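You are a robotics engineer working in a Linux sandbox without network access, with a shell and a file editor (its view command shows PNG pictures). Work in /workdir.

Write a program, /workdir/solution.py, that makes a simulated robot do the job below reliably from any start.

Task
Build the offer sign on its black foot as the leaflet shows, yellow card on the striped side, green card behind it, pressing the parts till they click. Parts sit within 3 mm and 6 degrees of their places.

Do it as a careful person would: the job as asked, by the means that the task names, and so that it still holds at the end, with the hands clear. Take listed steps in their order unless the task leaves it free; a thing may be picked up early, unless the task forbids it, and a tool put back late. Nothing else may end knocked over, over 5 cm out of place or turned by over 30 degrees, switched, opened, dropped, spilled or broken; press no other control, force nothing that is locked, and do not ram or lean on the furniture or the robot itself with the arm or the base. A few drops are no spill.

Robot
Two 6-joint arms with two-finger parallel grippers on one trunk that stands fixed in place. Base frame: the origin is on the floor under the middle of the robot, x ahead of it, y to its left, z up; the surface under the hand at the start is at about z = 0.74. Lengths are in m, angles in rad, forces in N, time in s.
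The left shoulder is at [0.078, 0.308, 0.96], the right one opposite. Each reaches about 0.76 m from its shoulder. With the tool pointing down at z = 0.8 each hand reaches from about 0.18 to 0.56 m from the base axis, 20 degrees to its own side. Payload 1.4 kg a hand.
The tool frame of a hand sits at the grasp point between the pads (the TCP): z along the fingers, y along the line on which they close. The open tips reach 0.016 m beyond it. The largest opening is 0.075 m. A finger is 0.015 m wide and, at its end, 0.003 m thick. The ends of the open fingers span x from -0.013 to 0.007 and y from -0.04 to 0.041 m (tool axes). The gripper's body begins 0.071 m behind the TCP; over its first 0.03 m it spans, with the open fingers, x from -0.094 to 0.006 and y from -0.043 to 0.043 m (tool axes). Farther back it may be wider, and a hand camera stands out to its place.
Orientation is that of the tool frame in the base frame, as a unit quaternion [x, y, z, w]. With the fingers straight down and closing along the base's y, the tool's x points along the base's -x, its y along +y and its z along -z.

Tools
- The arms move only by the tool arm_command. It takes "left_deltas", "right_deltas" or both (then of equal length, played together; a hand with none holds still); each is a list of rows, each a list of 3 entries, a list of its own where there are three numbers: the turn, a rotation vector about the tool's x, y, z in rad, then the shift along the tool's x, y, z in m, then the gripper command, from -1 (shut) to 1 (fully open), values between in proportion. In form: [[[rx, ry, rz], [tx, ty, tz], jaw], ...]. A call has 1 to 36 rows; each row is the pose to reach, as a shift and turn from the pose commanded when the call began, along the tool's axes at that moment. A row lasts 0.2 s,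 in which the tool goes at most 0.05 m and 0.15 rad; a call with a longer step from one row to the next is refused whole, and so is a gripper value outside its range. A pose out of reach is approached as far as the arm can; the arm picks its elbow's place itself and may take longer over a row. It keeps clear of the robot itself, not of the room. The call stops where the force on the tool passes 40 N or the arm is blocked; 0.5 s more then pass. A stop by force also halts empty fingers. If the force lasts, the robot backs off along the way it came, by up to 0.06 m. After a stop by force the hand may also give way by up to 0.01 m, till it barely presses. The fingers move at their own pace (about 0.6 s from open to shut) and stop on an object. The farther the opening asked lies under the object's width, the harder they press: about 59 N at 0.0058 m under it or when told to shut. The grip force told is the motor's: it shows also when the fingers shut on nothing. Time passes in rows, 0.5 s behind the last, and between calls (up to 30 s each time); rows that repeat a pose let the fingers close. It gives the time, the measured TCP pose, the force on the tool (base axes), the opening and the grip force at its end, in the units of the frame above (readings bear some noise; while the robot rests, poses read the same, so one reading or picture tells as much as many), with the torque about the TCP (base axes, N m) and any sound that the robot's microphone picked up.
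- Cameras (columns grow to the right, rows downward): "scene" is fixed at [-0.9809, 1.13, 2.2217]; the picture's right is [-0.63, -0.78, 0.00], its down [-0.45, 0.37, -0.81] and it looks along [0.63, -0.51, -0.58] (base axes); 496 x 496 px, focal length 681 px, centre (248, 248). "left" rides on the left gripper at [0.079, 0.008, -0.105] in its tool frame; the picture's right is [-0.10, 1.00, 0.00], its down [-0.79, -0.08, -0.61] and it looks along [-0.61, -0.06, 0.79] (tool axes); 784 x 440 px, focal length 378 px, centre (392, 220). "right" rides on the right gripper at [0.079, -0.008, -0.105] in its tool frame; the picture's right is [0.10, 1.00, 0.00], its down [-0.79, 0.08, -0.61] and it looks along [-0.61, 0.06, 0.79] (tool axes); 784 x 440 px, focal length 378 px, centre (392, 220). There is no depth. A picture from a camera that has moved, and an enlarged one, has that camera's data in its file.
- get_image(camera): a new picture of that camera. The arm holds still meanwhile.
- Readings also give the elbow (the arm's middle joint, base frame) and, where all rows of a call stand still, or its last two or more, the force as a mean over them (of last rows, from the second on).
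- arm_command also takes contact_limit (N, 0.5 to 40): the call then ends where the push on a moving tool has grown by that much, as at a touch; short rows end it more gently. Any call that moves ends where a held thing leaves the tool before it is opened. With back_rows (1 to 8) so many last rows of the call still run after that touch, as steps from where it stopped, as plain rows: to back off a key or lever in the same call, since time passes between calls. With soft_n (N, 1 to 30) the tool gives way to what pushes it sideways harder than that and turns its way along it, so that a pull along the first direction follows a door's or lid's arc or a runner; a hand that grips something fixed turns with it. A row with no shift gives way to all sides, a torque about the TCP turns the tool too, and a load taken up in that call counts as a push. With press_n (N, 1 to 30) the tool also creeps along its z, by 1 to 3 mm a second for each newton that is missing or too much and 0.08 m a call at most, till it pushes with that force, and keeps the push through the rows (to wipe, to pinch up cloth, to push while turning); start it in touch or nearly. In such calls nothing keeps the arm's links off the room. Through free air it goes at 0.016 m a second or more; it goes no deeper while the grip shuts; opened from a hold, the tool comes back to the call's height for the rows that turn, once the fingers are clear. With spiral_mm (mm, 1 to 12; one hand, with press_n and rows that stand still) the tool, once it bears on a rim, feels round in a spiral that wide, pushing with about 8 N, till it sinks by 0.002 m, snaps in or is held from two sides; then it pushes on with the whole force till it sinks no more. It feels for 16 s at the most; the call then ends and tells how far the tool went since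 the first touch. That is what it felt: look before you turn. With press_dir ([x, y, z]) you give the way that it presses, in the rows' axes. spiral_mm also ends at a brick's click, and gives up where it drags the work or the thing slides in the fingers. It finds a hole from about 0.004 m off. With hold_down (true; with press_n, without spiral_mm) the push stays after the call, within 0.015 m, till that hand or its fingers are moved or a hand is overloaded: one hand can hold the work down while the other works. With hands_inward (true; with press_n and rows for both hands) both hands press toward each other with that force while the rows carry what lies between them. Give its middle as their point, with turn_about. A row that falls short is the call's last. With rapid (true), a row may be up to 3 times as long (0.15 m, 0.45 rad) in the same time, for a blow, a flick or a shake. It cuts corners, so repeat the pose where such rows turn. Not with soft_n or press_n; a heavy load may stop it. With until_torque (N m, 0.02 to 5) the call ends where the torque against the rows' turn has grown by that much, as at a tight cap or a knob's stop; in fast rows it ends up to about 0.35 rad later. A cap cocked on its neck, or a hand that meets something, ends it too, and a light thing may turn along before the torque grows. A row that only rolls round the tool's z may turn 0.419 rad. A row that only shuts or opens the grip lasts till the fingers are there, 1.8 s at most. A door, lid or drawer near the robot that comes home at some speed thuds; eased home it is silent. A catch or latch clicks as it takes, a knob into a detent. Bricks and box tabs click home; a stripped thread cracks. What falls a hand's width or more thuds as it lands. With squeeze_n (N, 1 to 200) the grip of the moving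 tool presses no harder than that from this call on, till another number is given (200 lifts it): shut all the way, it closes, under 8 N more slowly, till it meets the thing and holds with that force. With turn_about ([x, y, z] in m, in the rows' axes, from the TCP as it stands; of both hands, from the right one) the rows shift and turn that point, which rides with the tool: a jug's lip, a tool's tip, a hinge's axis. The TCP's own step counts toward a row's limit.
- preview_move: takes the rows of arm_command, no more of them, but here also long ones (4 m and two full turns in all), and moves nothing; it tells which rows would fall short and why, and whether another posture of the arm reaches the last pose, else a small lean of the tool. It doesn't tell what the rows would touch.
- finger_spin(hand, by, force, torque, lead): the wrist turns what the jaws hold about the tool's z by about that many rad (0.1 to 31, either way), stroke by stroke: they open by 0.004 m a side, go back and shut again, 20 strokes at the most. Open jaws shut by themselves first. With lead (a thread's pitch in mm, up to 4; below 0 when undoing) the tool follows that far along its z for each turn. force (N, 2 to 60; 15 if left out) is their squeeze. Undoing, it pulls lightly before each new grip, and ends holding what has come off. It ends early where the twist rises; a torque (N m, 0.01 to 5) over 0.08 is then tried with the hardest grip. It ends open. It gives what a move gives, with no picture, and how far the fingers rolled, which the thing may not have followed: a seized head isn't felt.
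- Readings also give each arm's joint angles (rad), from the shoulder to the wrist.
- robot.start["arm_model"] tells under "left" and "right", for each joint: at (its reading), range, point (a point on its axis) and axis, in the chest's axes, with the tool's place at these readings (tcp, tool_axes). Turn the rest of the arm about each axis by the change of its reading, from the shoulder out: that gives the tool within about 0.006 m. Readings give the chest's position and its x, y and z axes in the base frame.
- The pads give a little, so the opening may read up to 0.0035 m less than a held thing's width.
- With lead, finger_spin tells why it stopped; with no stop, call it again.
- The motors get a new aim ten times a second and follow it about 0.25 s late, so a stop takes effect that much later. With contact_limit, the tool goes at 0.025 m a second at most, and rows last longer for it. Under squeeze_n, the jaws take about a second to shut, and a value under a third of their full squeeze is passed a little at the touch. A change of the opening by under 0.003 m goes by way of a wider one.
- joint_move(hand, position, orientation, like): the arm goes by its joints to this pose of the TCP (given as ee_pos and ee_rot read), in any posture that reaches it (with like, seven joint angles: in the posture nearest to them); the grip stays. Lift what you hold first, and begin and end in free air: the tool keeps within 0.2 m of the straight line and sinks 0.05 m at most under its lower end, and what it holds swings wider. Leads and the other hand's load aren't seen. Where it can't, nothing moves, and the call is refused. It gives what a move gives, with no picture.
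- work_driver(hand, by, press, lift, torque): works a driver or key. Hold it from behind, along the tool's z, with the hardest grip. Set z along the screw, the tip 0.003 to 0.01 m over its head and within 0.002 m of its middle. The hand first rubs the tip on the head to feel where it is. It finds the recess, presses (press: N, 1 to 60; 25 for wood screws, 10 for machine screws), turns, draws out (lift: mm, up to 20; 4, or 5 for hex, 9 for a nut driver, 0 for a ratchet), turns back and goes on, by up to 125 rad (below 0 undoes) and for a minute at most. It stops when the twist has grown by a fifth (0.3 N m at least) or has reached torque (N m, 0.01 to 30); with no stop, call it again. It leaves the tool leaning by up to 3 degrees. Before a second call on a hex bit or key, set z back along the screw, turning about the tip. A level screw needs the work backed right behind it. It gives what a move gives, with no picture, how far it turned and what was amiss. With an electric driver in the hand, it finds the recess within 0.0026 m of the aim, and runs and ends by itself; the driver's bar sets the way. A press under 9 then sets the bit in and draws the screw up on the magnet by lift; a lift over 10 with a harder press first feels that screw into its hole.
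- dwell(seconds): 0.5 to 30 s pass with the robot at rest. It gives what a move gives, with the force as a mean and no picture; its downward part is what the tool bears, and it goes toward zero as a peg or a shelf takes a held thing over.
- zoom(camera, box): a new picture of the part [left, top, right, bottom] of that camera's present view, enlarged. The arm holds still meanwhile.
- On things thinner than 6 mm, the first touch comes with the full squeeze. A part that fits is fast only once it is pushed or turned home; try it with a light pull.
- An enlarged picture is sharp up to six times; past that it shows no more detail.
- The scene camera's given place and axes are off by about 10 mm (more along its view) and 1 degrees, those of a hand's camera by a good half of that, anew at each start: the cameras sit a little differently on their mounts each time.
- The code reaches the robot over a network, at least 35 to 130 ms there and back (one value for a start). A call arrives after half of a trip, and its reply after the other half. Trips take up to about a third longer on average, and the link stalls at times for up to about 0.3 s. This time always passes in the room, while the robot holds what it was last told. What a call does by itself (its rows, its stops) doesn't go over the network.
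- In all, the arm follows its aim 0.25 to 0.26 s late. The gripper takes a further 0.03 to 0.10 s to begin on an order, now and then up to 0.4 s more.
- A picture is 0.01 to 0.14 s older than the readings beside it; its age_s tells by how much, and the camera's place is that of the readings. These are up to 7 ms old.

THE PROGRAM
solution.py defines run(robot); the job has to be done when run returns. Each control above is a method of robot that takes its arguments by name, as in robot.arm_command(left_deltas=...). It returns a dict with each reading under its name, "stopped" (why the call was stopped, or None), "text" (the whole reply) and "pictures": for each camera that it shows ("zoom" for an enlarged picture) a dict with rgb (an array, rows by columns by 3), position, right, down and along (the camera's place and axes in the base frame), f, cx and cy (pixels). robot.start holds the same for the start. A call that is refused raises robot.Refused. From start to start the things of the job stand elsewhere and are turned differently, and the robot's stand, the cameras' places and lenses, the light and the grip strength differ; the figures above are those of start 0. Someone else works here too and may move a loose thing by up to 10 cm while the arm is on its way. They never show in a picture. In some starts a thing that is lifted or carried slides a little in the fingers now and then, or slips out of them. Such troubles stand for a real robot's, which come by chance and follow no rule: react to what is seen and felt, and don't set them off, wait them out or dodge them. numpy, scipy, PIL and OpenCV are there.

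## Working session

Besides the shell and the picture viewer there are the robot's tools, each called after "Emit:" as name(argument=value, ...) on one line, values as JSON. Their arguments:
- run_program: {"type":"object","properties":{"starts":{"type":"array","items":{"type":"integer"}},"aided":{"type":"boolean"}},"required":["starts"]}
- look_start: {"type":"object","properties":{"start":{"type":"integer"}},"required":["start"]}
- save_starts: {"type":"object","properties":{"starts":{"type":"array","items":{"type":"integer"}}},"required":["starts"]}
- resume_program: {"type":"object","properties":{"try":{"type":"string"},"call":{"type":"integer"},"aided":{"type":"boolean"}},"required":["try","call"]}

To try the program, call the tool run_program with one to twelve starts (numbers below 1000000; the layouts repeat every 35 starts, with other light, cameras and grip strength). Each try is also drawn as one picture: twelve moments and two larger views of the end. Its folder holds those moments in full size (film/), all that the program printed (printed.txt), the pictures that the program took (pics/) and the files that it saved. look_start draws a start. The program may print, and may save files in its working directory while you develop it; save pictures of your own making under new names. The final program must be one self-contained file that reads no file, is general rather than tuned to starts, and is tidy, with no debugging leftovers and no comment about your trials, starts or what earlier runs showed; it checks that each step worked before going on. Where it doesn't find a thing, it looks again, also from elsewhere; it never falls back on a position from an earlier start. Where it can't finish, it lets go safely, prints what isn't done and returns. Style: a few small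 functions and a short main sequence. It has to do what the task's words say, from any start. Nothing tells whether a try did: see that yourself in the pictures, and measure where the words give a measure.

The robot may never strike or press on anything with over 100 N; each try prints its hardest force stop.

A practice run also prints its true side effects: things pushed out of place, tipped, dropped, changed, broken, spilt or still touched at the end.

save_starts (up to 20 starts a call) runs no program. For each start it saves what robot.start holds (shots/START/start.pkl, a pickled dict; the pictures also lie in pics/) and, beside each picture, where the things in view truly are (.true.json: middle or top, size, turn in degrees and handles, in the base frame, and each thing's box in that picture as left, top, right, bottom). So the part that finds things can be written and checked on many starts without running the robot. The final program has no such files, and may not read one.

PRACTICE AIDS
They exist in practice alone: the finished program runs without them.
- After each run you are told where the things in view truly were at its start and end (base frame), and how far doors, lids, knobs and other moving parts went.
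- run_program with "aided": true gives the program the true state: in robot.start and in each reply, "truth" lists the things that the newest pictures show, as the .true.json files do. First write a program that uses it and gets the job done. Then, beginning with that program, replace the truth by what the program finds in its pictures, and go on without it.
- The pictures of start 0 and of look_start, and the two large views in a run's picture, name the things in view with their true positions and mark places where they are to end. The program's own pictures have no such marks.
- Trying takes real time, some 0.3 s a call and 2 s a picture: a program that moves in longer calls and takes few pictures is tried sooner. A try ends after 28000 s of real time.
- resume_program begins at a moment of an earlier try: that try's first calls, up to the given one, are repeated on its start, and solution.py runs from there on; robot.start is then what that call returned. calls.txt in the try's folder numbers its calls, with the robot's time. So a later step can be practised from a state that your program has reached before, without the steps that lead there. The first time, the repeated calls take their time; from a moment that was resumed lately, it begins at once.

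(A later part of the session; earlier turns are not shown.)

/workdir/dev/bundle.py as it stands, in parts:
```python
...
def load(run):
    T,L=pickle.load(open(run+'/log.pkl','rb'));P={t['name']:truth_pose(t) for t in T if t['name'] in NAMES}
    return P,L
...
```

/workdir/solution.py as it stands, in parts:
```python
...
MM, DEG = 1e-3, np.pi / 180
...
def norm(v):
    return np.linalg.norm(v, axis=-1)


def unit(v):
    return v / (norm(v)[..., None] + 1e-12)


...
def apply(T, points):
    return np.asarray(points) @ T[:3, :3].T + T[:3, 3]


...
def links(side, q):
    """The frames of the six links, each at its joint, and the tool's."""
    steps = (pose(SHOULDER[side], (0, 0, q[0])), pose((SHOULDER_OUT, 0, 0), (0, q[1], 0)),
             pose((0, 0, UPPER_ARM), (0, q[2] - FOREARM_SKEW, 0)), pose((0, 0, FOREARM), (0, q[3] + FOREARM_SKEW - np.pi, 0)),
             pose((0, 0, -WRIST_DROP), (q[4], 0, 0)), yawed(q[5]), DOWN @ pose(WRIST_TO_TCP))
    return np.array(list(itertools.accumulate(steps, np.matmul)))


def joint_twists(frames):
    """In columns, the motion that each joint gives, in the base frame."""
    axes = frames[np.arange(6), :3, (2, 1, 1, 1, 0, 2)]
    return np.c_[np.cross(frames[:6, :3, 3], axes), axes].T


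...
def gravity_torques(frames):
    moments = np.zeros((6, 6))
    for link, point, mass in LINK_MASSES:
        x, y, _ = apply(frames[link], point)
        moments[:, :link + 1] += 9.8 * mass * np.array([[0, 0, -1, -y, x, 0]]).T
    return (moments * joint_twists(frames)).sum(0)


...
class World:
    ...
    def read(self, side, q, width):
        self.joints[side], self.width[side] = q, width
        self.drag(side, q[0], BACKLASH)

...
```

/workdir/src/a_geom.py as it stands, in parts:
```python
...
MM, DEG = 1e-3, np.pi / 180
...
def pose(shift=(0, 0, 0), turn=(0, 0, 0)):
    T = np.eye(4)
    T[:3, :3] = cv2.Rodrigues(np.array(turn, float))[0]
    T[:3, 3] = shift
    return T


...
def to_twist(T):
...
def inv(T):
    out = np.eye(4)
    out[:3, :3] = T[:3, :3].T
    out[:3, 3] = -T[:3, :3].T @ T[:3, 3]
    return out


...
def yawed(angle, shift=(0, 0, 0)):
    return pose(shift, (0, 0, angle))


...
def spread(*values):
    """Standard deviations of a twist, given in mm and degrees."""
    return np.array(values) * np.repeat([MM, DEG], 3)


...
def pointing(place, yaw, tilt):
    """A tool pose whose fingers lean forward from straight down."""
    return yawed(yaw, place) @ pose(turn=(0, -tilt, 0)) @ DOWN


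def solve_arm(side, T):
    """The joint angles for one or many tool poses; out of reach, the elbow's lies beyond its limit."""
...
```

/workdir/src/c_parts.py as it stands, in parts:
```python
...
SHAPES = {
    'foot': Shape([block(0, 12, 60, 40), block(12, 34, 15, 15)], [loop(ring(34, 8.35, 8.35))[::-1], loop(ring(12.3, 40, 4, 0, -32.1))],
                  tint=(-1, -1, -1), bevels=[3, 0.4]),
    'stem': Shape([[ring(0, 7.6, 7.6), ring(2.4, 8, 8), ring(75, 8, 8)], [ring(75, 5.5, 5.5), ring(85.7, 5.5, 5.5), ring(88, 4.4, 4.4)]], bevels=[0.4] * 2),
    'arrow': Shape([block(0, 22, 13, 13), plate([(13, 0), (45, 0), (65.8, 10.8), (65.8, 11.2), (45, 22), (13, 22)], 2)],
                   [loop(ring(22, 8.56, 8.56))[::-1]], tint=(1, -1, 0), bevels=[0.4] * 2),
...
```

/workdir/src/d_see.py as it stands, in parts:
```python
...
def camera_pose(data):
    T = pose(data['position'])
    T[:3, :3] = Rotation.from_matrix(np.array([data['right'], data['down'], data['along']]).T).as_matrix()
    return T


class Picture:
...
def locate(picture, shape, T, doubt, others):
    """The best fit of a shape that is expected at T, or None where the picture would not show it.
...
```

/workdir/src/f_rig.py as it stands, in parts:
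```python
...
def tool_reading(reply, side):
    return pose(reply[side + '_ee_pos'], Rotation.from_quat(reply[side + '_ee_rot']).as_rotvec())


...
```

```bash
cd /workdir; ls runs/024_start3/pics | sed -n '1,400p' | grep png | awk -F_ '$1>=150 && $1<=180'; sed -n 150,180p runs/024_start3/calls.txt | cut -c1-160; python3 - <<'E'
import pickle,numpy as np
np.set_printoptions(precision=4,suppress=True,linewidth=200)
s,c=pickle.load(open('runs/024_start3/calls.pkl','rb'))
for k in range(151,178):
    n,a,r=c[k]
    if n=='arm_command': print(k+1,list(a)[0],np.array(r['left_ee_pos']),np.array(r['left_joint angles']),r['left_contact_force'])
    else:
        p=list(r['pictures'].values())[0];print(k+1,n,a,np.array(p['position']),p.get('age_s'),list(p))
E
```

```text
150_zoom.png
159_zoom.png
160_zoom.png
165_zoom.png
167_zoom.png
170_zoom.png
176_zoom.png
177_zoom.png
180_zoom.png
150 222.9 s arm_command
151 222.9 s zoom
152 223.0 s zoom
153 229.0 s arm_command
154 232.2 s arm_command
155 232.3 s zoom
156 232.3 s zoom
157 235.9 s arm_command
158 238.4 s arm_command
159 238.4 s get_image
160 239.9 s zoom
161 245.4 s arm_command
162 245.4 s get_image
163 249.4 s arm_command
164 253.2 s arm_command
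165 253.3 s zoom
166 253.3 s zoom
167 256.3 s arm_command
168 257.1 s arm_command
169 258.8 s arm_command
170 259.6 s arm_command
171 260.4 s arm_command
172 260.4 s zoom
173 260.5 s zoom
174 262.4 s arm_command
175 263.1 s arm_command
176 263.2 s zoom
177 263.2 s zoom
178 268.8 s arm_command
179 270.1 s arm_command
180 271.5 s arm_command
152 zoom {'camera': 'right', 'box': [167, 0, 634, 262]} [ 0.4334 -0.1009  0.8999] 0.107 ['position', 'right', 'down', 'along', 'f', 'cx', 'cy', 'age_s']
153 right_deltas [0.2816 0.34   1.0105] [-0.178 -0.23   0.     1.892  1.276  1.405 -0.686] [-0.4, -0.5, 0.2]
154 left_deltas [0.4783 0.0105 1.0199] [ 0.417  0.878  0.     0.513  1.435  0.754 -1.049] [3.3, -0.3, 2.9]
155 zoom {'camera': 'left', 'box': [184, 0, 620, 245]} [0.4947 0.1402 1.026 ] 0.125 ['position', 'right', 'down', 'along', 'f', 'cx', 'cy', 'age_s']
156 zoom {'camera': 'right', 'box': [171, 0, 636, 261]} [ 0.3749 -0.1399  1.0774] 0.11 ['position', 'right', 'down', 'along', 'f', 'cx', 'cy', 'age_s']
157 right_deltas [0.4781 0.0104 1.0177] [ 0.417  0.88   0.     0.518  1.433  0.754 -1.049] [2.2, -0.7, 1.4]
158 right_deltas [0.4783 0.0104 1.0167] [ 0.417  0.88   0.     0.524  1.429  0.754 -1.049] [2.2, -0.8, 0.6]
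159 get_image {'camera': 'right'} [ 0.1746 -0.1653  1.1265] 0.134 ['position', 'right', 'down', 'along', 'f', 'cx', 'cy', 'age_s']
160 zoom {'camera': 'right', 'box': [189, 31, 464, 185]} [ 0.1747 -0.1653  1.1265] 0.129 ['position', 'right', 'down', 'along', 'f', 'cx', 'cy', 'age_s']
161 left_deltas [0.2712 0.14   1.0403] [ 0.635 -0.026  0.     1.593  1.382  1.663  0.447] [0.1, 0.0, 0.5]
162 get_image {'camera': 'left'} [0.1732 0.1648 1.1249] 0.118 ['position', 'right', 'down', 'along', 'f', 'cx', 'cy', 'age_s']
163 right_deltas [0.2711 0.1399 1.0403] [ 0.635 -0.026  0.     1.593  1.382  1.663  0.447] [0.6, -1.1, 0.6]
164 left_deltas [0.4801 0.0108 1.0212] [ 0.415  0.874  0.     0.515  1.424  0.756 -1.044] [2.8, -1.2, 2.4]
165 zoom {'camera': 'left', 'box': [183, 0, 615, 242]} [0.4961 0.1405 1.0274] 0.13 ['position', 'right', 'down', 'along', 'f', 'cx', 'cy', 'age_s']
166 zoom {'camera': 'right', 'box': [228, 0, 614, 217]} [ 0.3769 -0.1413  1.0882] 0.135 ['position', 'right', 'down', 'along', 'f', 'cx', 'cy', 'age_s']
167 right_deltas [0.4793 0.0113 1.0184] [ 0.415  0.874  0.     0.525  1.424  0.756 -1.044] [1.7, -0.5, 1.2]
168 right_deltas [0.4792 0.0113 1.0184] [ 0.415  0.874  0.     0.525  1.424  0.756 -1.044] [2.3, -1.0, 2.0]
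169 right_deltas [0.4792 0.0113 1.0183] [ 0.415  0.874  0.     0.525  1.424  0.756 -1.044] [3.1, 0.0, 2.1]
170 right_deltas [0.4792 0.0113 1.0182] [ 0.415  0.874  0.     0.525  1.424  0.756 -1.044] [2.3, -0.7, 1.4]
171 right_deltas [0.4792 0.0113 1.0182] [ 0.415  0.874  0.     0.525  1.424  0.756 -1.044] [2.1, 0.0, 0.4]
172 zoom {'camera': 'left', 'box': [205, 0, 588, 215]} [0.4951 0.1412 1.0247] 0.109 ['position', 'right', 'down', 'along', 'f', 'cx', 'cy', 'age_s']
173 zoom {'camera': 'right', 'box': [198, 0, 636, 246]} [ 0.3754 -0.1374  1.0575] 0.114 ['position', 'right', 'down', 'along', 'f', 'cx', 'cy', 'age_s']
174 right_deltas [0.4792 0.0114 1.0181] [ 0.415  0.874  0.     0.525  1.424  0.756 -1.044] [1.3, -0.1, 0.9]
175 right_deltas [0.4792 0.0113 1.0181] [ 0.415  0.874  0.     0.525  1.424  0.756 -1.044] [1.3, 0.8, 0.0]
176 zoom {'camera': 'left', 'box': [205, 0, 607, 225]} [0.4951 0.1412 1.0246] 0.104 ['position', 'right', 'down', 'along', 'f', 'cx', 'cy', 'age_s']
177 zoom {'camera': 'right', 'box': [165, 0, 646, 270]} [ 0.3772 -0.14    1.0594] 0.132 ['position', 'right', 'down', 'along', 'f', 'cx', 'cy', 'age_s']
178 right_deltas [0.4792 0.0115 1.0179] [ 0.415  0.874  0.     0.527  1.424  0.756 -1.044] [2.3, -0.5, 1.6]
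```

```bash
cd /workdir; cat > dev/pic.py <<'E'
"""helpers: pictures of a run by call number"""
import pickle,glob,os,numpy as np,cv2
from PIL import Image
def load(run):
    start,calls=pickle.load(open(run+'/calls.pkl','rb'))
    files=iter([f for f in sorted(glob.glob(run+'/pics/*.png'),key=lambda f:int(os.path.basename(f).split('_')[0])) if not os.path.basename(f).startswith('000')])
    P={}
    for k,(n,a,r) in enumerate(calls):
        for c,p in r['pictures'].items(): P[k+1]=dict(p,file=next(files))
    return start,calls,P
def rgb(p): return np.array(Image.open(p['file']).convert('RGB'))
def KR(p): return np.array([[p['f'],0,p['cx']-.5],[0,p['f'],p['cy']-.5],[0,0,1]])@np.array([p['right'],p['down'],p['along']])
E
PYTHONPATH=dev python3 - <<'E'
from pic import *
s,c,P=load('runs/024_start3')
I=[]
for k in (155,165,172,176):
    H=KR(P[165])@np.linalg.inv(KR(P[k]))
    im=cv2.warpPerspective(rgb(P[k]),H,(784,440))
    im=(255*(im/255)**.7).astype(np.uint8)
    for x in range(0,784,98): im[:,x]=(0,255,255)
    for y in range(0,440,88): im[y]=(0,255,255)
    I.append(im[::-1,::-1])
Image.fromarray(np.vstack([np.hstack(I[:2]),np.hstack(I[2:])])).save('dev/v.png')
E
```

```text
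Traceback (most recent call last):
  File "<stdin>", line 1, in <module>
  File "/workdir/dev/pic.py", line 2, in <module>
    import pickle,glob,os,numpy as np,cv2
ModuleNotFoundError: No module named 'cv2'
```

View /workdir/dev/v.png

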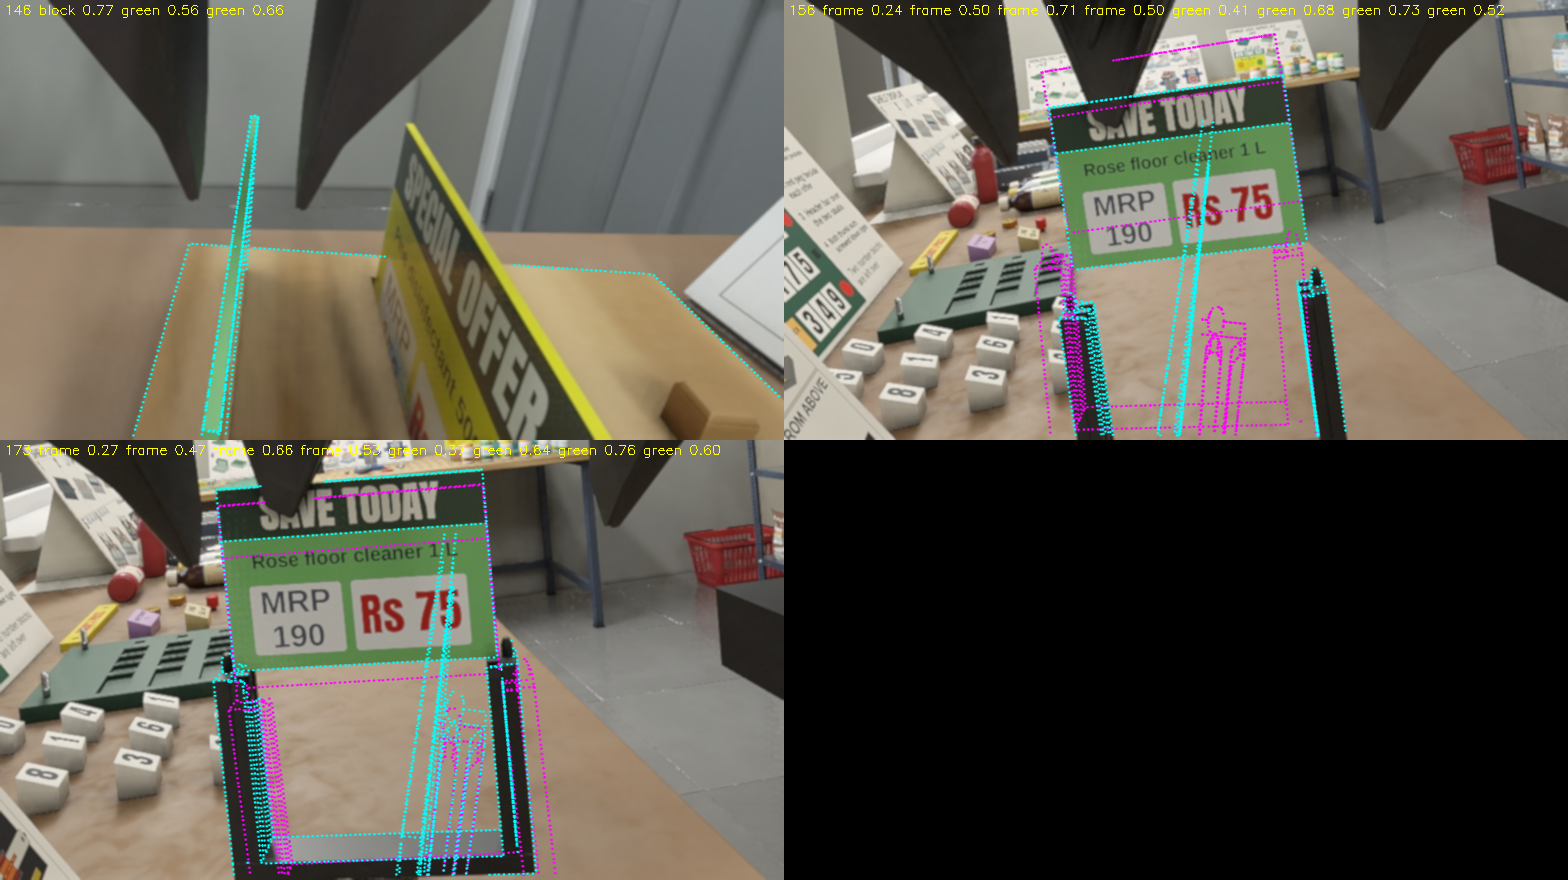

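```bash
cd /workdir; echo $PYTHONPATH; PYTHONPATH=dev:$PYTHONPATH python3 - <<'E'
from pic import *
s,c,P=load('runs/024_start3')
I=[]
for k in (155,165,172,176):
    H=KR(P[165])@np.linalg.inv(KR(P[k]))
    im=cv2.warpPerspective(rgb(P[k]),H,(784,440))
    im=(255*(im/255)**.7).astype(np.uint8)
    for x in range(0,784,98): im[:,x]=(0,255,255)
    for y in range(0,440,88): im[y]=(0,255,255)
    I.append(im[::-1,::-1])
Image.fromarray(np.vstack([np.hstack(I[:2]),np.hstack(I[2:])])).save('dev/v.png')
E
```

```text
(no output)
```

View /workdir/dev/v.png

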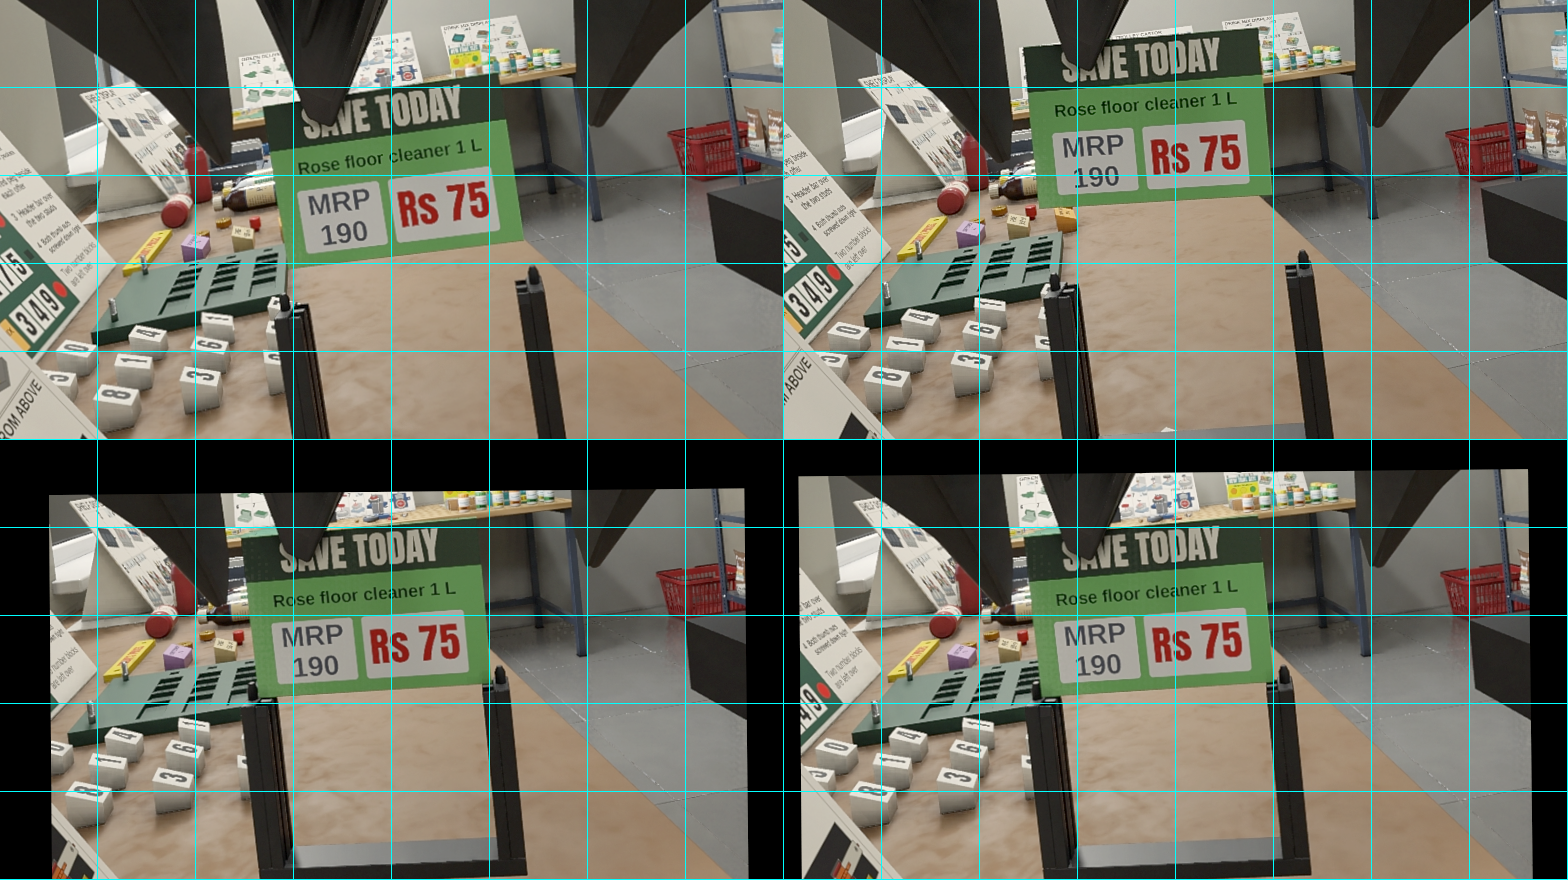

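```bash
cd /workdir; cat > dev/t7.py <<'E'
from pic import *
exec(open('solution.py').read().split('# ---- development only')[0])
np.set_printoptions(precision=3,suppress=True,linewidth=200)
s,c,P=load('runs/024_start3')
sift=cv2.SIFT_create()
def rays(p,px): return unit(np.c_[px,np.ones(len(px))]@np.linalg.inv(KR(p)).T)
def rel(a,b):
    (k1,d1),(k2,d2)=[sift.detectAndCompute(cv2.cvtColor(rgb(P[k]),cv2.COLOR_RGB2GRAY),None) for k in (a,b)]
    M=[m for m,n in cv2.BFMatcher().knnMatch(d1,d2,k=2) if m.distance<.7*n.distance]
    r1=rays(P[a],np.array([k1[m.queryIdx].pt for m in M]));r2=rays(P[b],np.array([k2[m.trainIdx].pt for m in M]))
    best=None;rng=np.random.default_rng(0)
    for _ in range(500):
        i=rng.choice(len(M),2,replace=False);R=Rotation.align_vectors(r1[i],r2[i])[0];ok=norm(R.apply(r2)-r1)<.004
        if best is None or ok.sum()>best.sum():best=ok
    R=Rotation.align_vectors(r1[best],r2[best])[0]
    print(a,b,len(M),best.sum(),'extra turn deg',R.as_rotvec()/DEG)
for a,b in((155,165),(165,172),(172,176),(155,176)):rel(a,b)
for k in(154,164,171):
    q=np.delete(c[k-1][2]['left_joint angles'],2);F=links('left',q);print(q,gravity_torques(F));
print(joint_twists(F)[3:].T)
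E
PYTHONPATH=dev:$PYTHONPATH python3 dev/t7.py
```

```text
155 165 650 400 extra turn deg [ 0.801  1.599 -0.205]
165 172 441 177 extra turn deg [ 0.982  1.896 -0.142]
172 176 659 591 extra turn deg [ 0.056 -0.129 -0.075]
155 176 509 189 extra turn deg [ 1.72   3.949 -0.219]
[ 0.417  0.878  0.513  1.435  0.754 -1.049] [ 0.    11.971  5.322  0.375 -0.286 -0.   ]
[ 0.415  0.874  0.515  1.424  0.756 -1.044] [ 0.    11.959  5.332  0.39  -0.285 -0.   ]
[ 0.415  0.874  0.525  1.424  0.756 -1.044] [ 0.    11.97   5.343  0.378 -0.286 -0.   ]
[[ 0.     0.     1.   ]
 [-0.403  0.915  0.   ]
 [-0.403  0.915  0.   ]
 [-0.403  0.915  0.   ]
 [ 0.869  0.383  0.313]
 [ 0.068 -0.72   0.691]]
```

```bash
cd /workdir; cat >> dev/t7.py <<'E'
print()
for k in(153,154,157,158,163,164,167,171):
    r=c[k-1][2];q=solve_arm('left',tool_reading(r,'left'));F=links('left',q);print(k,q,gravity_torques(F),r['left_ft_torque'],r['left_contact_force'])
print(joint_twists(F)[3:].T); print(F[-1]); print(P[172]['along'])
for k in (154,164):
    print(np.array([np.r_[r[0],r[1]] for r in c[k-1][1]['left_deltas']])[-6:])
    print(c[k-1][2]['text'])
E
PYTHONPATH=dev:$PYTHONPATH python3 dev/t7.py | tail -n +13
```

```text
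 [ 0.068 -0.72   0.691]]

153 [ 0.179 -0.232  1.892  1.275 -0.167 -0.686] [ 0.     3.641  5.627  0.271  0.071 -0.   ] [0.04, 0.0, -0.02] [-0.4, -0.5, 0.2]
154 [-0.417  0.874  0.519  1.429 -0.817 -1.048] [ 0.    11.954  5.325  0.372  0.304 -0.   ] [0.03, 0.02, -0.01] [3.3, -0.3, 2.9]
157 [-0.418  0.883  0.512  1.437 -0.817 -1.051] [ 0.    11.993  5.318  0.363  0.305  0.   ] [0.02, 0.06, -0.03] [2.2, -0.7, 1.4]
158 [-0.417  0.88   0.523  1.429 -0.82  -1.05 ] [ 0.    11.993  5.334  0.362  0.306  0.   ] [-0.02, 0.01, -0.02] [2.2, -0.8, 0.6]
163 [-0.635 -0.027  1.594  1.382  0.093  0.447] [ 0.     5.278  5.511  0.254 -0.04  -0.   ] [0.01, -0.01, -0.01] [0.6, -1.1, 0.6]
164 [-0.415  0.869  0.525  1.418 -0.816 -1.043] [ 0.    11.94   5.339  0.385  0.303  0.   ] [0.03, 0.03, -0.01] [2.8, -1.2, 2.4]
167 [-0.416  0.878  0.518  1.429 -0.815 -1.047] [ 0.    11.976  5.328  0.37   0.304  0.   ] [0.01, 0.05, 0.03] [1.7, -0.5, 1.2]
171 [-0.416  0.873  0.529  1.422 -0.814 -1.044] [ 0.    11.962  5.342  0.372  0.303  0.   ] [0.0, 0.04, 0.03] [2.1, 0.0, 0.4]
[[ 0.     0.     1.   ]
 [ 0.404  0.915  0.   ]
 [ 0.404  0.915  0.   ]
 [ 0.404  0.915  0.   ]
 [ 0.869 -0.384  0.313]
 [ 0.097  0.752  0.652]]
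[[-0.018  0.995 -0.097  0.479]
 [ 0.656 -0.062 -0.752  0.011]
 [-0.754 -0.077 -0.652  1.018]
 [ 0.     0.     0.     1.   ]]
[-0.126 -0.991 -0.051]
[[ 0.402 -0.314  0.6   -0.246 -0.07   0.032]
 [ 0.465 -0.359  0.682 -0.273 -0.095  0.043]
 [ 0.529 -0.404  0.763 -0.296 -0.122  0.055]
 [ 0.595 -0.449  0.842 -0.314 -0.153  0.068]
 [ 0.663 -0.495  0.919 -0.329 -0.185  0.081]
 [ 0.663 -0.495  0.919 -0.329 -0.185  0.081]]
time_s: 232.2
left_ee_pos: [0.4783, 0.0105, 1.0199]
left_ee_rot: [0.653, 0.632, -0.328, 0.26]
left_contact_force: [3.3, -0.3, 2.9]
left_ft_torque: [0.03, 0.02, -0.01]
left_gripper_width: 0.075
left_grasp_force: 0.1
left_joint angles: [0.417, 0.878, 0.0, 0.513, 1.435, 0.754, -1.049]
left_elbow: [0.2643, 0.2102, 1.129]
right_ee_pos: [0.4921, -0.1659, 1.0235]
right_ee_rot: [0.133, 0.959, -0.045, 0.247]
right_contact_force: [1.5, 0.5, 0.5]
right_ft_torque: [-0.01, 0.02, -0.02]
right_gripper_width: 0.0011
right_grasp_force: 56.5
right_joint angles: [0.363, 0.503, 0.0, 1.04, 1.19, 1.88, 0.572]
right_elbow: [0.1963, -0.2476, 1.1894]
left joints allow a turn about the tool's z of: [0.873, -0.175]
chest position: [0.0001, 0.0001, 0.9599]
chest axes: [[1.0, 0.0, 0.0], [0.0, 1.0, 0.0], [0.0, 0.0, 1.0]]
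[[ 0.624 -0.182  0.904 -0.16  -0.073  0.039]
 [ 0.677 -0.244  0.99  -0.176 -0.078  0.047]
 [ 0.727 -0.313  1.074 -0.191 -0.082  0.055]
 [ 0.772 -0.39   1.157 -0.206 -0.086  0.063]
 [ 0.812 -0.474  1.237 -0.22  -0.09   0.071]
 [ 0.812 -0.474  1.237 -0.22  -0.09   0.071]]
time_s: 253.2
left_ee_pos: [0.4801, 0.0108, 1.0212]
left_ee_rot: [0.652, 0.632, -0.326, 0.264]
left_contact_force: [2.8, -1.2, 2.4]
left_ft_torque: [0.03, 0.03, -0.01]
left_gripper_width: 0.075
left_grasp_force: 0.1
left_joint angles: [0.415, 0.874, 0.0, 0.515, 1.424, 0.756, -1.044]
left_elbow: [0.2647, 0.2117, 1.1276]
right_ee_pos: [0.4959, -0.1688, 1.0395]
right_ee_rot: [0.13, 0.953, -0.057, 0.268]
right_contact_force: [2.3, 0.4, 0.9]
right_ft_torque: [0.03, 0.02, 0.01]
right_gripper_width: 0.0011
right_grasp_force: 57.0
right_joint angles: [0.37, 0.504, 0.0, 0.983, 1.216, 1.923, 0.562]
right_elbow: [0.196, -0.2474, 1.1943]
left joints allow a turn about the tool's z of: [0.873, -0.175]
chest position: [0.0001, 0.0001, 0.9599]
chest axes: [[1.0, 0.0, 0.0], [0.0, 1.0, 0.0], [0.0, 0.0, 1.0]]
```

```bash
cd /workdir; cat > dev/t8.py <<'E'
from pic import *
import sys
exec(open('solution.py').read().split('# ---- development only')[0])
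np.set_printoptions(precision=2,suppress=True,linewidth=200)
sift=cv2.SIFT_create(1500)
def rays(p,px): return unit(np.c_[px,np.ones(len(px))]@np.linalg.inv(KR(p)).T)
def rel(pa,pb):
    (k1,d1),(k2,d2)=[sift.detectAndCompute(cv2.cvtColor(rgb(p),cv2.COLOR_RGB2GRAY),None) for p in (pa,pb)]
    if len(k1)<10 or len(k2)<10:return None
    M=[m for m,n in cv2.BFMatcher().knnMatch(d1,d2,k=2) if m.distance<.7*n.distance]
    if len(M)<15:return None
    r1=rays(pa,np.array([k1[m.queryIdx].pt for m in M]));r2=rays(pb,np.array([k2[m.trainIdx].pt for m in M]))
    best=None;rng=np.random.default_rng(0)
    for _ in range(100):
        i=rng.choice(len(M),2,replace=False)
        if norm(r1[i[0]]-r1[i[1]])<.02:continue
        R=Rotation.align_vectors(r1[i],r2[i])[0];ok=norm(R.apply(r2)-r1)<.003
        if best is None or ok.sum()>best.sum():best=ok
    return Rotation.align_vectors(r1[best],r2[best])[0].as_rotvec()/DEG,best.sum()
for run in sys.argv[1:]:
    s,c,P=load(run);last={};move={}
    for k,(n,a,r) in enumerate(c,1):
        if n=='arm_command':
            side=list(a)[0][:-7];last.pop(side,None);q=solve_arm(side,tool_reading(r,side));move[side]=(q,q-move.get(side,(q,))[0],r['time_s'])
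        else:
            side=a['camera']
            if side in last and last[side] and c[k-2][0]!=n or side in last and last[side] and k-last[side]>2:
                x=rel(P[last[side]],P[k]);q,dq,t=move[side];F=links(side,q)
                if x: print(run[5:],last[side],k,side[0],'n',x[1],'wrist',np.linalg.solve(joint_twists(F)[3:,3:],x[0]),'q',q[3:],'dq',dq[3:],'g',gravity_torques(F)[3:5],'pitch %.2f'%(q[1:4].sum()-np.pi))
                last[side]=None
            elif side not in last and side in move:last[side]=k
E
PYTHONPATH=dev:$PYTHONPATH python3 dev/t8.py runs/024* runs/022* 2>&1 | cut -c1-170
```

```text
/workdir/dev/t8.py:17: UserWarning: Optimal rotation is not uniquely or poorly defined for the given sets of vectors.
  R=Rotation.align_vectors(r1[i],r2[i])[0];ok=norm(R.apply(r2)-r1)<.003
024_start1 2 3 r n 7 wrist [-0.01 -0.15  0.29] q [ 1.39 -0.09 -0.46] dq [0. 0. 0.] g [0.24 0.04] pitch -0.18
024_start1 9 10 l n 25 wrist [ 0.15 -0.2   0.27] q [1.38 0.09 0.45] dq [0. 0. 0.] g [ 0.25 -0.04] pitch -0.19
024_start1 15 16 l n 78 wrist [-0.    0.01  0.02] q [ 1.44 -0.02  0.42] dq [ 0.06 -0.1  -0.03] g [-0.07  0.01] pitch 0.05
024_start1 13 17 r n 63 wrist [-0.04  0.07 -0.03] q [ 1.43  0.02 -0.41] dq [0.04 0.11 0.04] g [-0.06 -0.01] pitch 0.04
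024_start1 23 24 r n 8 wrist [-0.11  0.05 -0.11] q [ 1.39 -0.09 -0.46] dq [ 0.33 -0.1   1.16] g [0.25 0.04] pitch -0.19
024_start1 65 71 l n 201 wrist [-0.   -0.04 -0.03] q [0.03 0.03 0.05] dq [-1.25  0.19  0.73] g [ 0.95 -0.01] pitch -0.79
024_start1 100 105 l n 67 wrist [ 0.01 -0.    0.01] q [-0.02  0.01  0.04] dq [-1.3   0.17  0.72] g [ 1.08 -0.  ] pitch -0.95
024_start1 139 151 r n 237 wrist [ 0.   -0.02 -0.01] q [0.97 0.5  1.33] dq [-0.32  0.33  0.63] g [ 0.19 -0.21] pitch -0.15
024_start1 177 185 l n 306 wrist [-0.13  0.02  0.03] q [ 0.71 -0.2  -0.2 ] dq [-0.57 -0.04  0.49] g [0.92 0.06] pitch -0.77
024_start1 218 225 l n 424 wrist [-0.03 -0.   -0.01] q [ 0.31 -0.22 -0.16] dq [-0.97 -0.06  0.52] g [1.05 0.06] pitch -0.92
024_start1 259 268 l n 439 wrist [-0.04 -0.03  0.02] q [ 0.32 -0.21 -0.15] dq [-0.97 -0.04  0.54] g [1.05 0.06] pitch -0.92
024_start1 293 303 l n 425 wrist [-0.02 -0.01  0.  ] q [ 0.81 -0.2  -0.21] dq [-0.46 -0.03  0.49] g [0.92 0.06] pitch -0.77
024_start2 2 3 r n 16 wrist [-0.04  0.01  0.04] q [ 1.39 -0.09 -0.45] dq [0. 0. 0.] g [0.24 0.04] pitch -0.18
024_start2 9 10 l n 67 wrist [-0.02  0.09 -0.07] q [1.39 0.09 0.46] dq [0. 0. 0.] g [ 0.24 -0.04] pitch -0.18
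024_start2 15 16 l n 89 wrist [ 0.01  0.09 -0.05] q [ 1.44 -0.02  0.42] dq [ 0.05 -0.11 -0.04] g [-0.06  0.01] pitch 0.04
024_start2 13 17 r n 62 wrist [-0.05  0.06 -0.03] q [ 1.43  0.02 -0.42] dq [0.05 0.1  0.03] g [-0.06 -0.01] pitch 0.04
024_start2 30 55 l n 9 wrist [21.7  -9.2  20.96] q [ 1.28 -0.16 -0.68] dq [-0.15 -0.14 -1.1 ] g [0.26 0.07] pitch -0.20
024_start2 59 67 l n 150 wrist [ 0.03 -0.01  0.04] q [1.02 0.71 1.47] dq [-0.27  0.87  2.15] g [ 0.2  -0.28] pitch -0.17
024_start2 95 103 l n 91 wrist [-0.04 -0.03 -0.03] q [ 1.43 -0.71 -1.85] dq [ 0.15 -0.54 -1.16] g [-0.21  0.28] pitch 0.17
024_start2 148 155 r n 125 wrist [-0.03  0.01 -0.  ] q [0.68 0.55 0.68] dq [-0.6   0.39 -0.  ] g [ 0.68 -0.19] pitch -0.57
024_start2 183 189 r n 65 wrist [-4.59  3.05 -3.04] q [0.52 0.61 0.58] dq [-0.76  0.44 -0.11] g [ 0.85 -0.19] pitch -0.75
024_start2 230 236 r n 136 wrist [ 0.02  0.01 -0.01] q [0.87 0.4  0.73] dq [-0.4   0.23  0.05] g [ 0.53 -0.15] pitch -0.42
024_start2 275 282 r n 302 wrist [0.01 0.01 0.01] q [0.9  0.39 0.73] dq [-0.37  0.22  0.05] g [ 0.52 -0.15] pitch -0.42
024_start2 309 316 r n 104 wrist [-0.03 -0.    0.  ] q [1.02 0.54 0.68] dq [-0.26  0.37 -0.01] g [ 0.69 -0.19] pitch -0.58
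024_start3 2 3 r n 29 wrist [-0.06  0.05 -0.01] q [ 1.39 -0.09 -0.45] dq [0. 0. 0.] g [0.24 0.04] pitch -0.18
024_start3 14 15 l n 90 wrist [0.04 0.08 0.03] q [ 1.43 -0.02  0.42] dq [ 0.05 -0.1  -0.03] g [-0.06  0.01] pitch 0.04
024_start3 12 16 r n 106 wrist [-0.02  0.03  0.  ] q [ 1.44  0.02 -0.42] dq [0.05 0.11 0.03] g [-0.06 -0.01] pitch 0.04
024_start3 34 43 l n 233 wrist [-0.   -0.01  0.02] q [ 0.58 -0.55 -0.73] dq [-0.7  -0.38 -0.05] g [0.55 0.21] pitch -0.45
024_start3 72 82 l n 107 wrist [-0.02  0.01 -0.04] q [ 1.13 -0.82 -1.06] dq [-0.15 -0.64 -0.37] g [0.35 0.31] pitch -0.30
024_start3 115 127 l n 321 wrist [-0.01  0.    0.01] q [0.67 0.16 0.3 ] dq [-0.61  0.33  0.99] g [ 0.59 -0.06] pitch -0.46
024_start3 159 160 r n 30 wrist [-0.09  0.01  0.  ] q [ 1.38 -0.09 -0.46] dq [-0.07  0.22  0.12] g [0.25 0.04] pitch -0.19
024_start3 165 172 l n 127 wrist [ 2.4   0.07 -0.23] q [ 1.42 -0.82 -1.04] dq [ 0.04 -0.91 -1.49] g [0.38 0.3 ] pitch -0.33
024_start3 209 215 l n 418 wrist [-0.01 -0.    0.01] q [ 0.89 -0.7  -0.72] dq [-0.38 -0.53 -0.03] g [0.63 0.24] pitch -0.54
024_start3 249 255 l n 448 wrist [ 0.    0.   -0.02] q [ 0.91 -0.7  -0.72] dq [-0.37 -0.53 -0.03] g [0.63 0.24] pitch -0.54
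024_start3 281 290 l n 327 wrist [-0.01  0.   -0.  ] q [ 1.   -0.7  -0.73] dq [-0.28 -0.53 -0.04] g [0.63 0.24] pitch -0.54
024_start4 2 3 r n 19 wrist [-0.05 -0.02  0.02] q [ 1.39 -0.09 -0.46] dq [0. 0. 0.] g [0.24 0.04] pitch -0.18
024_start4 14 15 l n 189 wrist [-0.    0.02  0.  ] q [ 1.43 -0.02  0.42] dq [ 0.06 -0.11 -0.03] g [-0.05  0.01] pitch 0.04
024_start4 12 16 r n 58 wrist [-0.03  0.01 -0.01] q [ 1.44  0.02 -0.42] dq [0.05 0.11 0.04] g [-0.06 -0.01] pitch 0.04
024_start4 36 47 r n 80 wrist [0.01 0.   0.02] q [0.56 0.33 0.83] dq [-0.72  0.16  0.14] g [ 0.34 -0.14] pitch -0.27
024_start4 75 83 r n 59 wrist [ 0.01  0.01 -0.  ] q [ 0.63 -0.37 -0.88] dq [-0.65 -0.54 -1.57] g [0.46 0.15] pitch -0.36
024_start4 142 149 r n 187 wrist [ 0.02  0.   -0.03] q [ 0.67 -0.36 -0.88] dq [-0.61 -0.53 -1.56] g [0.47 0.15] pitch -0.37
024_start4 177 189 l n 351 wrist [ 0.02 -0.01  0.01] q [0.85 0.77 0.88] dq [-0.43  0.93  1.57] g [ 0.5  -0.28] pitch -0.43
024_start4 227 238 r n 236 wrist [ 0.02 -0.01 -0.02] q [ 1.28 -0.28 -1.11] dq [ 0.01 -0.45 -1.79] g [0.25 0.12] pitch -0.19
024_start4 276 281 r n 360 wrist [-0.01  0.01  0.  ] q [ 0.93 -0.37 -0.88] dq [-0.36 -0.54 -1.57] g [0.46 0.15] pitch -0.36
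024_start4 307 317 r n 231 wrist [-0.03  0.02  0.03] q [ 1.02 -0.37 -0.88] dq [-0.26 -0.54 -1.57] g [0.46 0.15] pitch -0.36
022_start0 2 3 r n 11 wrist [-0.05  0.02 -0.04] q [ 1.38 -0.09 -0.45] dq [0. 0. 0.] g [0.25 0.04] pitch -0.19
022_start0 10 11 l n 74 wrist [-0.03 -0.01  0.09] q [1.38 0.08 0.45] dq [0. 0. 0.] g [ 0.24 -0.04] pitch -0.18
022_start0 15 16 l n 88 wrist [-0.02  0.08 -0.03] q [ 1.43 -0.02  0.42] dq [ 0.05 -0.1  -0.03] g [-0.06  0.01] pitch 0.04
022_start0 13 18 r n 83 wrist [-0.04  0.07 -0.02] q [ 1.43  0.02 -0.42] dq [0.05 0.11 0.03] g [-0.06 -0.01] pitch 0.04
022_start0 58 66 l n 173 wrist [ 0.02 -0.01  0.  ] q [0.94 0.68 1.33] dq [-0.34  0.85  2.02] g [ 0.18 -0.27] pitch -0.14
022_start0 97 105 r n 28 wrist [ 0.01  0.04 -0.03] q [1.22 0.47 1.74] dq [-0.07  0.3   1.04] g [-0.08 -0.2 ] pitch 0.06
022_start0 155 166 r n 262 wrist [-0.02  0.    0.02] q [ 0.52 -0.45 -0.48] dq [-0.76 -0.62 -1.17] g [0.77 0.15] pitch -0.64
022_start0 197 203 l n 389 wrist [-0.    0.   -0.01] q [1.11 0.43 0.63] dq [-0.17  0.59  1.33] g [ 0.68 -0.15] pitch -0.55
022_start0 256 264 l n 396 wrist [0.   0.01 0.01] q [1.04 0.13 0.23] dq [-0.23  0.29  0.91] g [ 0.83 -0.04] pitch -0.68
022_start0 301 310 l n 369 wrist [-0.    0.02  0.01] q [1.05 0.12 0.23] dq [-0.22  0.29  0.92] g [ 0.84 -0.04] pitch -0.69
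022_start0 338 346 l n 466 wrist [-0.   -0.01 -0.05] q [1.12 0.12 0.22] dq [-0.16  0.29  0.91] g [ 0.84 -0.04] pitch -0.68
022_start4 2 3 r n 19 wrist [-0.07  0.05  0.07] q [ 1.38 -0.09 -0.45] dq [0. 0. 0.] g [0.24 0.04] pitch -0.18
022_start4 14 15 l n 164 wrist [ 0.   -0.04  0.02] q [ 1.43 -0.01  0.42] dq [ 0.05 -0.1  -0.03] g [-0.05  0.01] pitch 0.04
022_start4 12 16 r n 53 wrist [-0.02  0.02 -0.  ] q [ 1.44  0.02 -0.42] dq [0.06 0.11 0.04] g [-0.07 -0.01] pitch 0.05
022_start4 34 40 r n 167 wrist [ 0.03 -0.    0.03] q [-0.05  0.74  0.72] dq [-1.33  0.57  0.03] g [ 0.73 -0.24] pitch -0.64
022_start4 72 82 r n 64 wrist [ 0.02  0.02 -0.01] q [ 0.63 -0.36 -0.89] dq [-0.65 -0.54 -1.58] g [0.47 0.15] pitch -0.37
```

```bash
cd /workdir; cat > solution.py <<'E'
import pickle,time
def run(robot):
    C=[]
    for k in range(9):
        r=robot.zoom(camera='left',box=[184,0,620,245])
        C.append(('zoom',{'camera':'left'},{'pictures':{c:{x:y for x,y in p.items() if x!='rgb'} for c,p in r['pictures'].items()},'text':r['text']}))
        if k>2:
            r=robot.dwell(seconds=0.5);print(r['time_s'],r['left_joint angles'],r['left_contact_force'])
    pickle.dump((None,C),open('calls.pkl','wb'))
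E
```

```text
(no output)
```

Emit:
resume_program(try="024_start3", call=154)

```text
start 3: the program ran to its end; ended at 239 s after 15 calls; force stops 0; side effects: sg card green is still touched; picture: runs/025_start3/film.png
truly, at the start (base frame, m): sign foot middle [0.471, -0.163, 0.757], turned -15.0 degrees; pointer arrow middle [0.345, -0.09, 0.751], turned 4.0 degrees; green offer card middle [0.43, 0.004, 0.782], turned -95.0 degrees; yellow offer card middle [0.474, 0.0, 0.782], turned -95.0 degrees; sign stem middle [0.344, -0.193, 0.784], turned -91.0 degrees; card frame middle [0.538, -0.006, 0.817], turned -95.0 degrees; top rail middle [0.514, -0.303, 0.75], turned 44.0 degrees; sale star middle [0.308, 0.053, 0.771], turned -124.0 degrees; parts block middle [0.488, -0.001, 0.758], turned -95.0 degrees; number two block middle [0.56, -0.494, 0.756], turned -85.0 degrees
truly, at the end (base frame, m): sign foot middle [0.471, -0.163, 0.757], turned -15.0 degrees; pointer arrow middle [0.496, -0.17, 0.785], turned -15.0 degrees; green offer card middle [0.47, -0.158, 0.986], turned 166.0 degrees; yellow offer card middle [0.474, 0.0, 0.782], turned -95.0 degrees; sign stem middle [0.471, -0.163, 0.8], turned -105.0 degrees; card frame middle [0.471, -0.163, 0.884], turned -15.0 degrees; top rail middle [0.514, -0.303, 0.75], turned 44.0 degrees; sale star middle [0.308, 0.053, 0.771], turned -124.0 degrees; parts block middle [0.488, -0.001, 0.758], turned -95.0 degrees; offer sign leaflet middle [0.713, -0.132, 0.873], turned -86.0 degrees; number two block middle [0.56, -0.494, 0.756], turned -85.0 degrees
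233.5 [0.417, 0.88, 0.0, 0.518, 1.433, 0.754, -1.049] [2.8, -0.8, 1.4]
234.7 [0.417, 0.88, 0.0, 0.518, 1.433, 0.754, -1.049] [3.4, -1.9, 2.1]
235.8 [0.417, 0.88, 0.0, 0.518, 1.433, 0.754, -1.049] [2.2, -1.0, 2.4]
237.2 [0.417, 0.88, 0.0, 0.518, 1.433, 0.754, -1.049] [2.5, -0.1, 0.5]
238.3 [0.417, 0.88, 0.0, 0.518, 1.433, 0.754, -1.049] [2.6, -0.5, 1.1]
239.4 [0.417, 0.88, 0.0, 0.52, 1.433, 0.754, -1.049] [2.7, -0.6, 2.0]
```

```bash
cd /workdir; ls runs/025_start3/pics; cat > dev/t9.py <<'E'
exec(open('dev/t8.py').read().split('for run in')[0].replace("open('solution.py')","open('runs/024_start3/solution.py')"))
import json
s,c,P=load('runs/024_start3')
F=sorted(glob.glob(sys.argv[1]+'/pics/*zoom.png'))
_,C=pickle.load(open(sys.argv[1]+'/calls.pkl','rb'))
for f,(n,a,r) in zip(F[-len(C):],C):
    p=dict(r['pictures']['zoom'],file=f);print(f,p['age_s'],np.array(p['position']).round(4).tolist(),rel(p,P[176]),rel(p,P[155]))
E
PYTHONPATH=dev:$PYTHONPATH python3 dev/t9.py runs/025_start3 2>&1 | grep -v -i warn
```

```text
181_zoom.json
181_zoom.png
182_zoom.json
182_zoom.png
183_zoom.json
183_zoom.png
184_zoom.json
184_zoom.png
187_zoom.json
187_zoom.png
189_zoom.json
189_zoom.png
191_zoom.json
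191_zoom.png
193_zoom.json
193_zoom.png
195_zoom.json
195_zoom.png
runs/025_start3/pics/181_zoom.png 0.115 [0.4947, 0.1403, 1.0261] (array([ 1.66,  3.85, -0.21]), np.int64(150)) (array([-0.01,  0.  ,  0.03]), np.int64(1296))
runs/025_start3/pics/182_zoom.png 0.119 [0.4947, 0.1403, 1.0259] (array([ 0.32,  3.08, -1.43]), np.int64(147)) (array([-0.2 , -0.14,  0.08]), np.int64(680))
runs/025_start3/pics/183_zoom.png 0.122 [0.4947, 0.1404, 1.0258] (array([ 1.44,  3.21, -0.19]), np.int64(158)) (array([-0.35, -0.67,  0.05]), np.int64(478))
runs/025_start3/pics/184_zoom.png 0.125 [0.4947, 0.1404, 1.0259] (array([ 1.12,  2.63, -0.19]), np.int64(188)) (array([-0.58, -1.17,  0.07]), np.int64(430))
runs/025_start3/pics/187_zoom.png 0.113 [0.4945, 0.1401, 1.0241] (array([-0.02, -0.02, -0.17]), np.int64(318)) (array([-4.06, -2.29,  1.58]), np.int64(151))
runs/025_start3/pics/189_zoom.png 0.124 [0.4945, 0.1401, 1.0241] (array([-0.03, -0.02, -0.16]), np.int64(327)) (array([-4.05, -2.21,  1.6 ]), np.int64(149))
runs/025_start3/pics/191_zoom.png 0.111 [0.4945, 0.1401, 1.024] (array([-0.03, -0.02, -0.16]), np.int64(340)) (array([-4.07, -2.3 ,  1.58]), np.int64(148))
runs/025_start3/pics/193_zoom.png 0.125 [0.4945, 0.1401, 1.024] (array([-0.02, -0.03, -0.16]), np.int64(355)) (array([-4.08, -2.34,  1.58]), np.int64(149))
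runs/025_start3/pics/195_zoom.png 0.113 [0.4945, 0.1401, 1.0239] (array([-0.02, -0.03, -0.16]), np.int64(350)) (array([-1.73, -3.69,  0.14]), np.int64(152))
```

```bash
cd /workdir; cat > dev/t10.py <<'E'
exec(open('dev/t8.py').read().split('for run in')[0].replace("open('solution.py')","open('runs/024_start3/solution.py')"))
s,c,P=load('runs/024_start3')
F=sorted(glob.glob('runs/025_start3/pics/*zoom.png'));_,C=pickle.load(open('runs/025_start3/calls.pkl','rb'))
Q=[dict(r['pictures']['zoom'],file=f) for f,(n,a,r) in zip(F,C)]
pa,pb=Q[0],Q[-1]
(k1,d1),(k2,d2)=[sift.detectAndCompute(cv2.cvtColor(rgb(p),cv2.COLOR_RGB2GRAY),None) for p in (pa,pb)]
M=[m for m,n in cv2.BFMatcher().knnMatch(d1,d2,k=2) if m.distance<.7*n.distance]
r1=rays(pa,np.array([k1[m.queryIdx].pt for m in M]));r2=rays(pb,np.array([k2[m.trainIdx].pt for m in M]))
q=solve_arm('left',tool_reading(c[153][2],'left'));L=links('left',q);ax=joint_twists(L)[3:,3]
eye=np.array(pb['position'])
for j in (1,2,3):
  best=[]
  for a in np.arange(-6,6,.05)*DEG:
    R=pose(turn=ax*a)[:3,:3];e1=L[j][:3,3]+R@(np.array(pa['position'])-L[j][:3,3]);t=unit(e1-eye)
    n=np.cross(t,r2);err=np.sum(unit(n)*(r1@R.T),1);best.append((np.median(abs(err))*685,a/DEG,(e1-eye)/MM))
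  print(j+1,min(best,key=lambda b:b[0]))
# depth of the card by each hypothesis is printed too
print(len(M))
E
PYTHONPATH=dev:$PYTHONPATH python3 dev/t10.py; python3 - <<'E'
import pickle,numpy as np
np.set_printoptions(precision=3,suppress=True,linewidth=200)
s,c=pickle.load(open('/workdir/runs/024_start3/calls.pkl','rb'))
print(len(c[153][1]['left_deltas']),c[152][2]['time_s'],c[153][2]['time_s'])
E
```

```text
2 (np.float64(1.2169592633423367), np.float64(-4.500000000000005), array([-5.79,  2.85, 36.68]))
3 (np.float64(1.5916461613834263), np.float64(-3.4000000000000092), array([ 5.41, -2.11, 16.59]))
4 (np.float64(1.850141925064059), np.float64(-0.30000000000002025), array([ 1.18, -0.24,  2.25]))
517
12 229.0 232.2
```

```bash
cd /workdir; cat >> dev/t10.py <<'E'
log=show=lambda *a:None
T0=yawed(-15*DEG,(.471,-.163,.74+.091))
res=[]
for p in (Q[0],Q[2],Q[3],Q[4],Q[-1]):
    pic=Picture('left',dict(p,rgb=rgb(p)));C_=camera_pose(p)
    T=inv(C_)@T0
    for d in (spread(15,15,15,4,4,4),spread(3,3,3,3,3,3)):
        f=locate(pic,SHAPES['frame'],T,np.diag(d**2),[]);T=f.T
    res.append(C_@T);print(round(f.quality,2),to_twist(inv(T0)@C_@T)/spread(1,1,1,1,1,1))
R=pose(turn=-ax*4.2*DEG)
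for j in (1,2,3):
    M_=pose(L[j][:3,3])@R@pose(-L[j][:3,3]);print(j+1,to_twist(inv(T0)@inv(M_)@res[-1])/spread(1,1,1,1,1,1))
E
PYTHONPATH=dev:$PYTHONPATH python3 dev/t10.py | tail -8
```

```text
0.71 [-30.3    3.45 -30.87   0.9    8.39   2.03]
0.71 [-26.7    1.87 -27.27   0.06   7.74   2.36]
0.72 [-23.92   1.42 -24.81   0.01   7.3    2.38]
0.67 [-11.12  -0.53 -13.48  -0.28   5.3    2.32]
0.67 [-11.    -0.44 -13.45  -0.32   5.32   2.29]
2 [-22.72   1.4  -52.07   0.41   9.46   2.33]
3 [-34.43   3.23 -36.78   0.41   9.46   2.33]
4 [-41.21   4.29 -19.62   0.41   9.46   2.33]
```

```bash
cd /workdir; python3 - <<'E'
import pickle
s,c=pickle.load(open('runs/024_start3/calls.pkl','rb'))
row=c[153][1]['left_deltas'][-1]
open('solution.py','w').write(open('src/a_geom.py').read()+f'''
import pickle
def run(robot):
    a=solve_arm('left', pointing((0.28, 0.34, 1.01), -30 * DEG, 15 * DEG));b=solve_arm('left',links('left',a)[-1]@pose({row[1]},{row[0]}))
    C=[]
    def go(a,b,S):
        back=inv(links('left',a)[-1]);X=[to_twist(back@links('left',a+(b-a)*s)[-1]).tolist() for s in S]
        r=robot.arm_command(left_deltas=[[x[3:],x[:3],1] for x in X]);print(r['time_s'],r['stopped'],r['left_joint angles'])
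    def shot():
        r=robot.zoom(camera='left',box=[184,0,620,245])
        C.append(('zoom',0,dict(pictures={{c:{{x:y for x,y in p.items() if x!='rgb'}} for c,p in r['pictures'].items()}})))
    L=lambda n:list(np.arange(1,n+1)/n)
    for S in (L(11)+[1],L(18)+[1],L(11)[:-1]+[1-.4/11,1-.1/11,1,1],L(28)+[1],L(11)+[1]*6):
        go(a,b,S);shot();robot.dwell(seconds=2);shot();go(b,a,L(14)+[1])
    pickle.dump((None,C),open('calls.pkl','wb'))
''')
E
```

```text
(no output)
```

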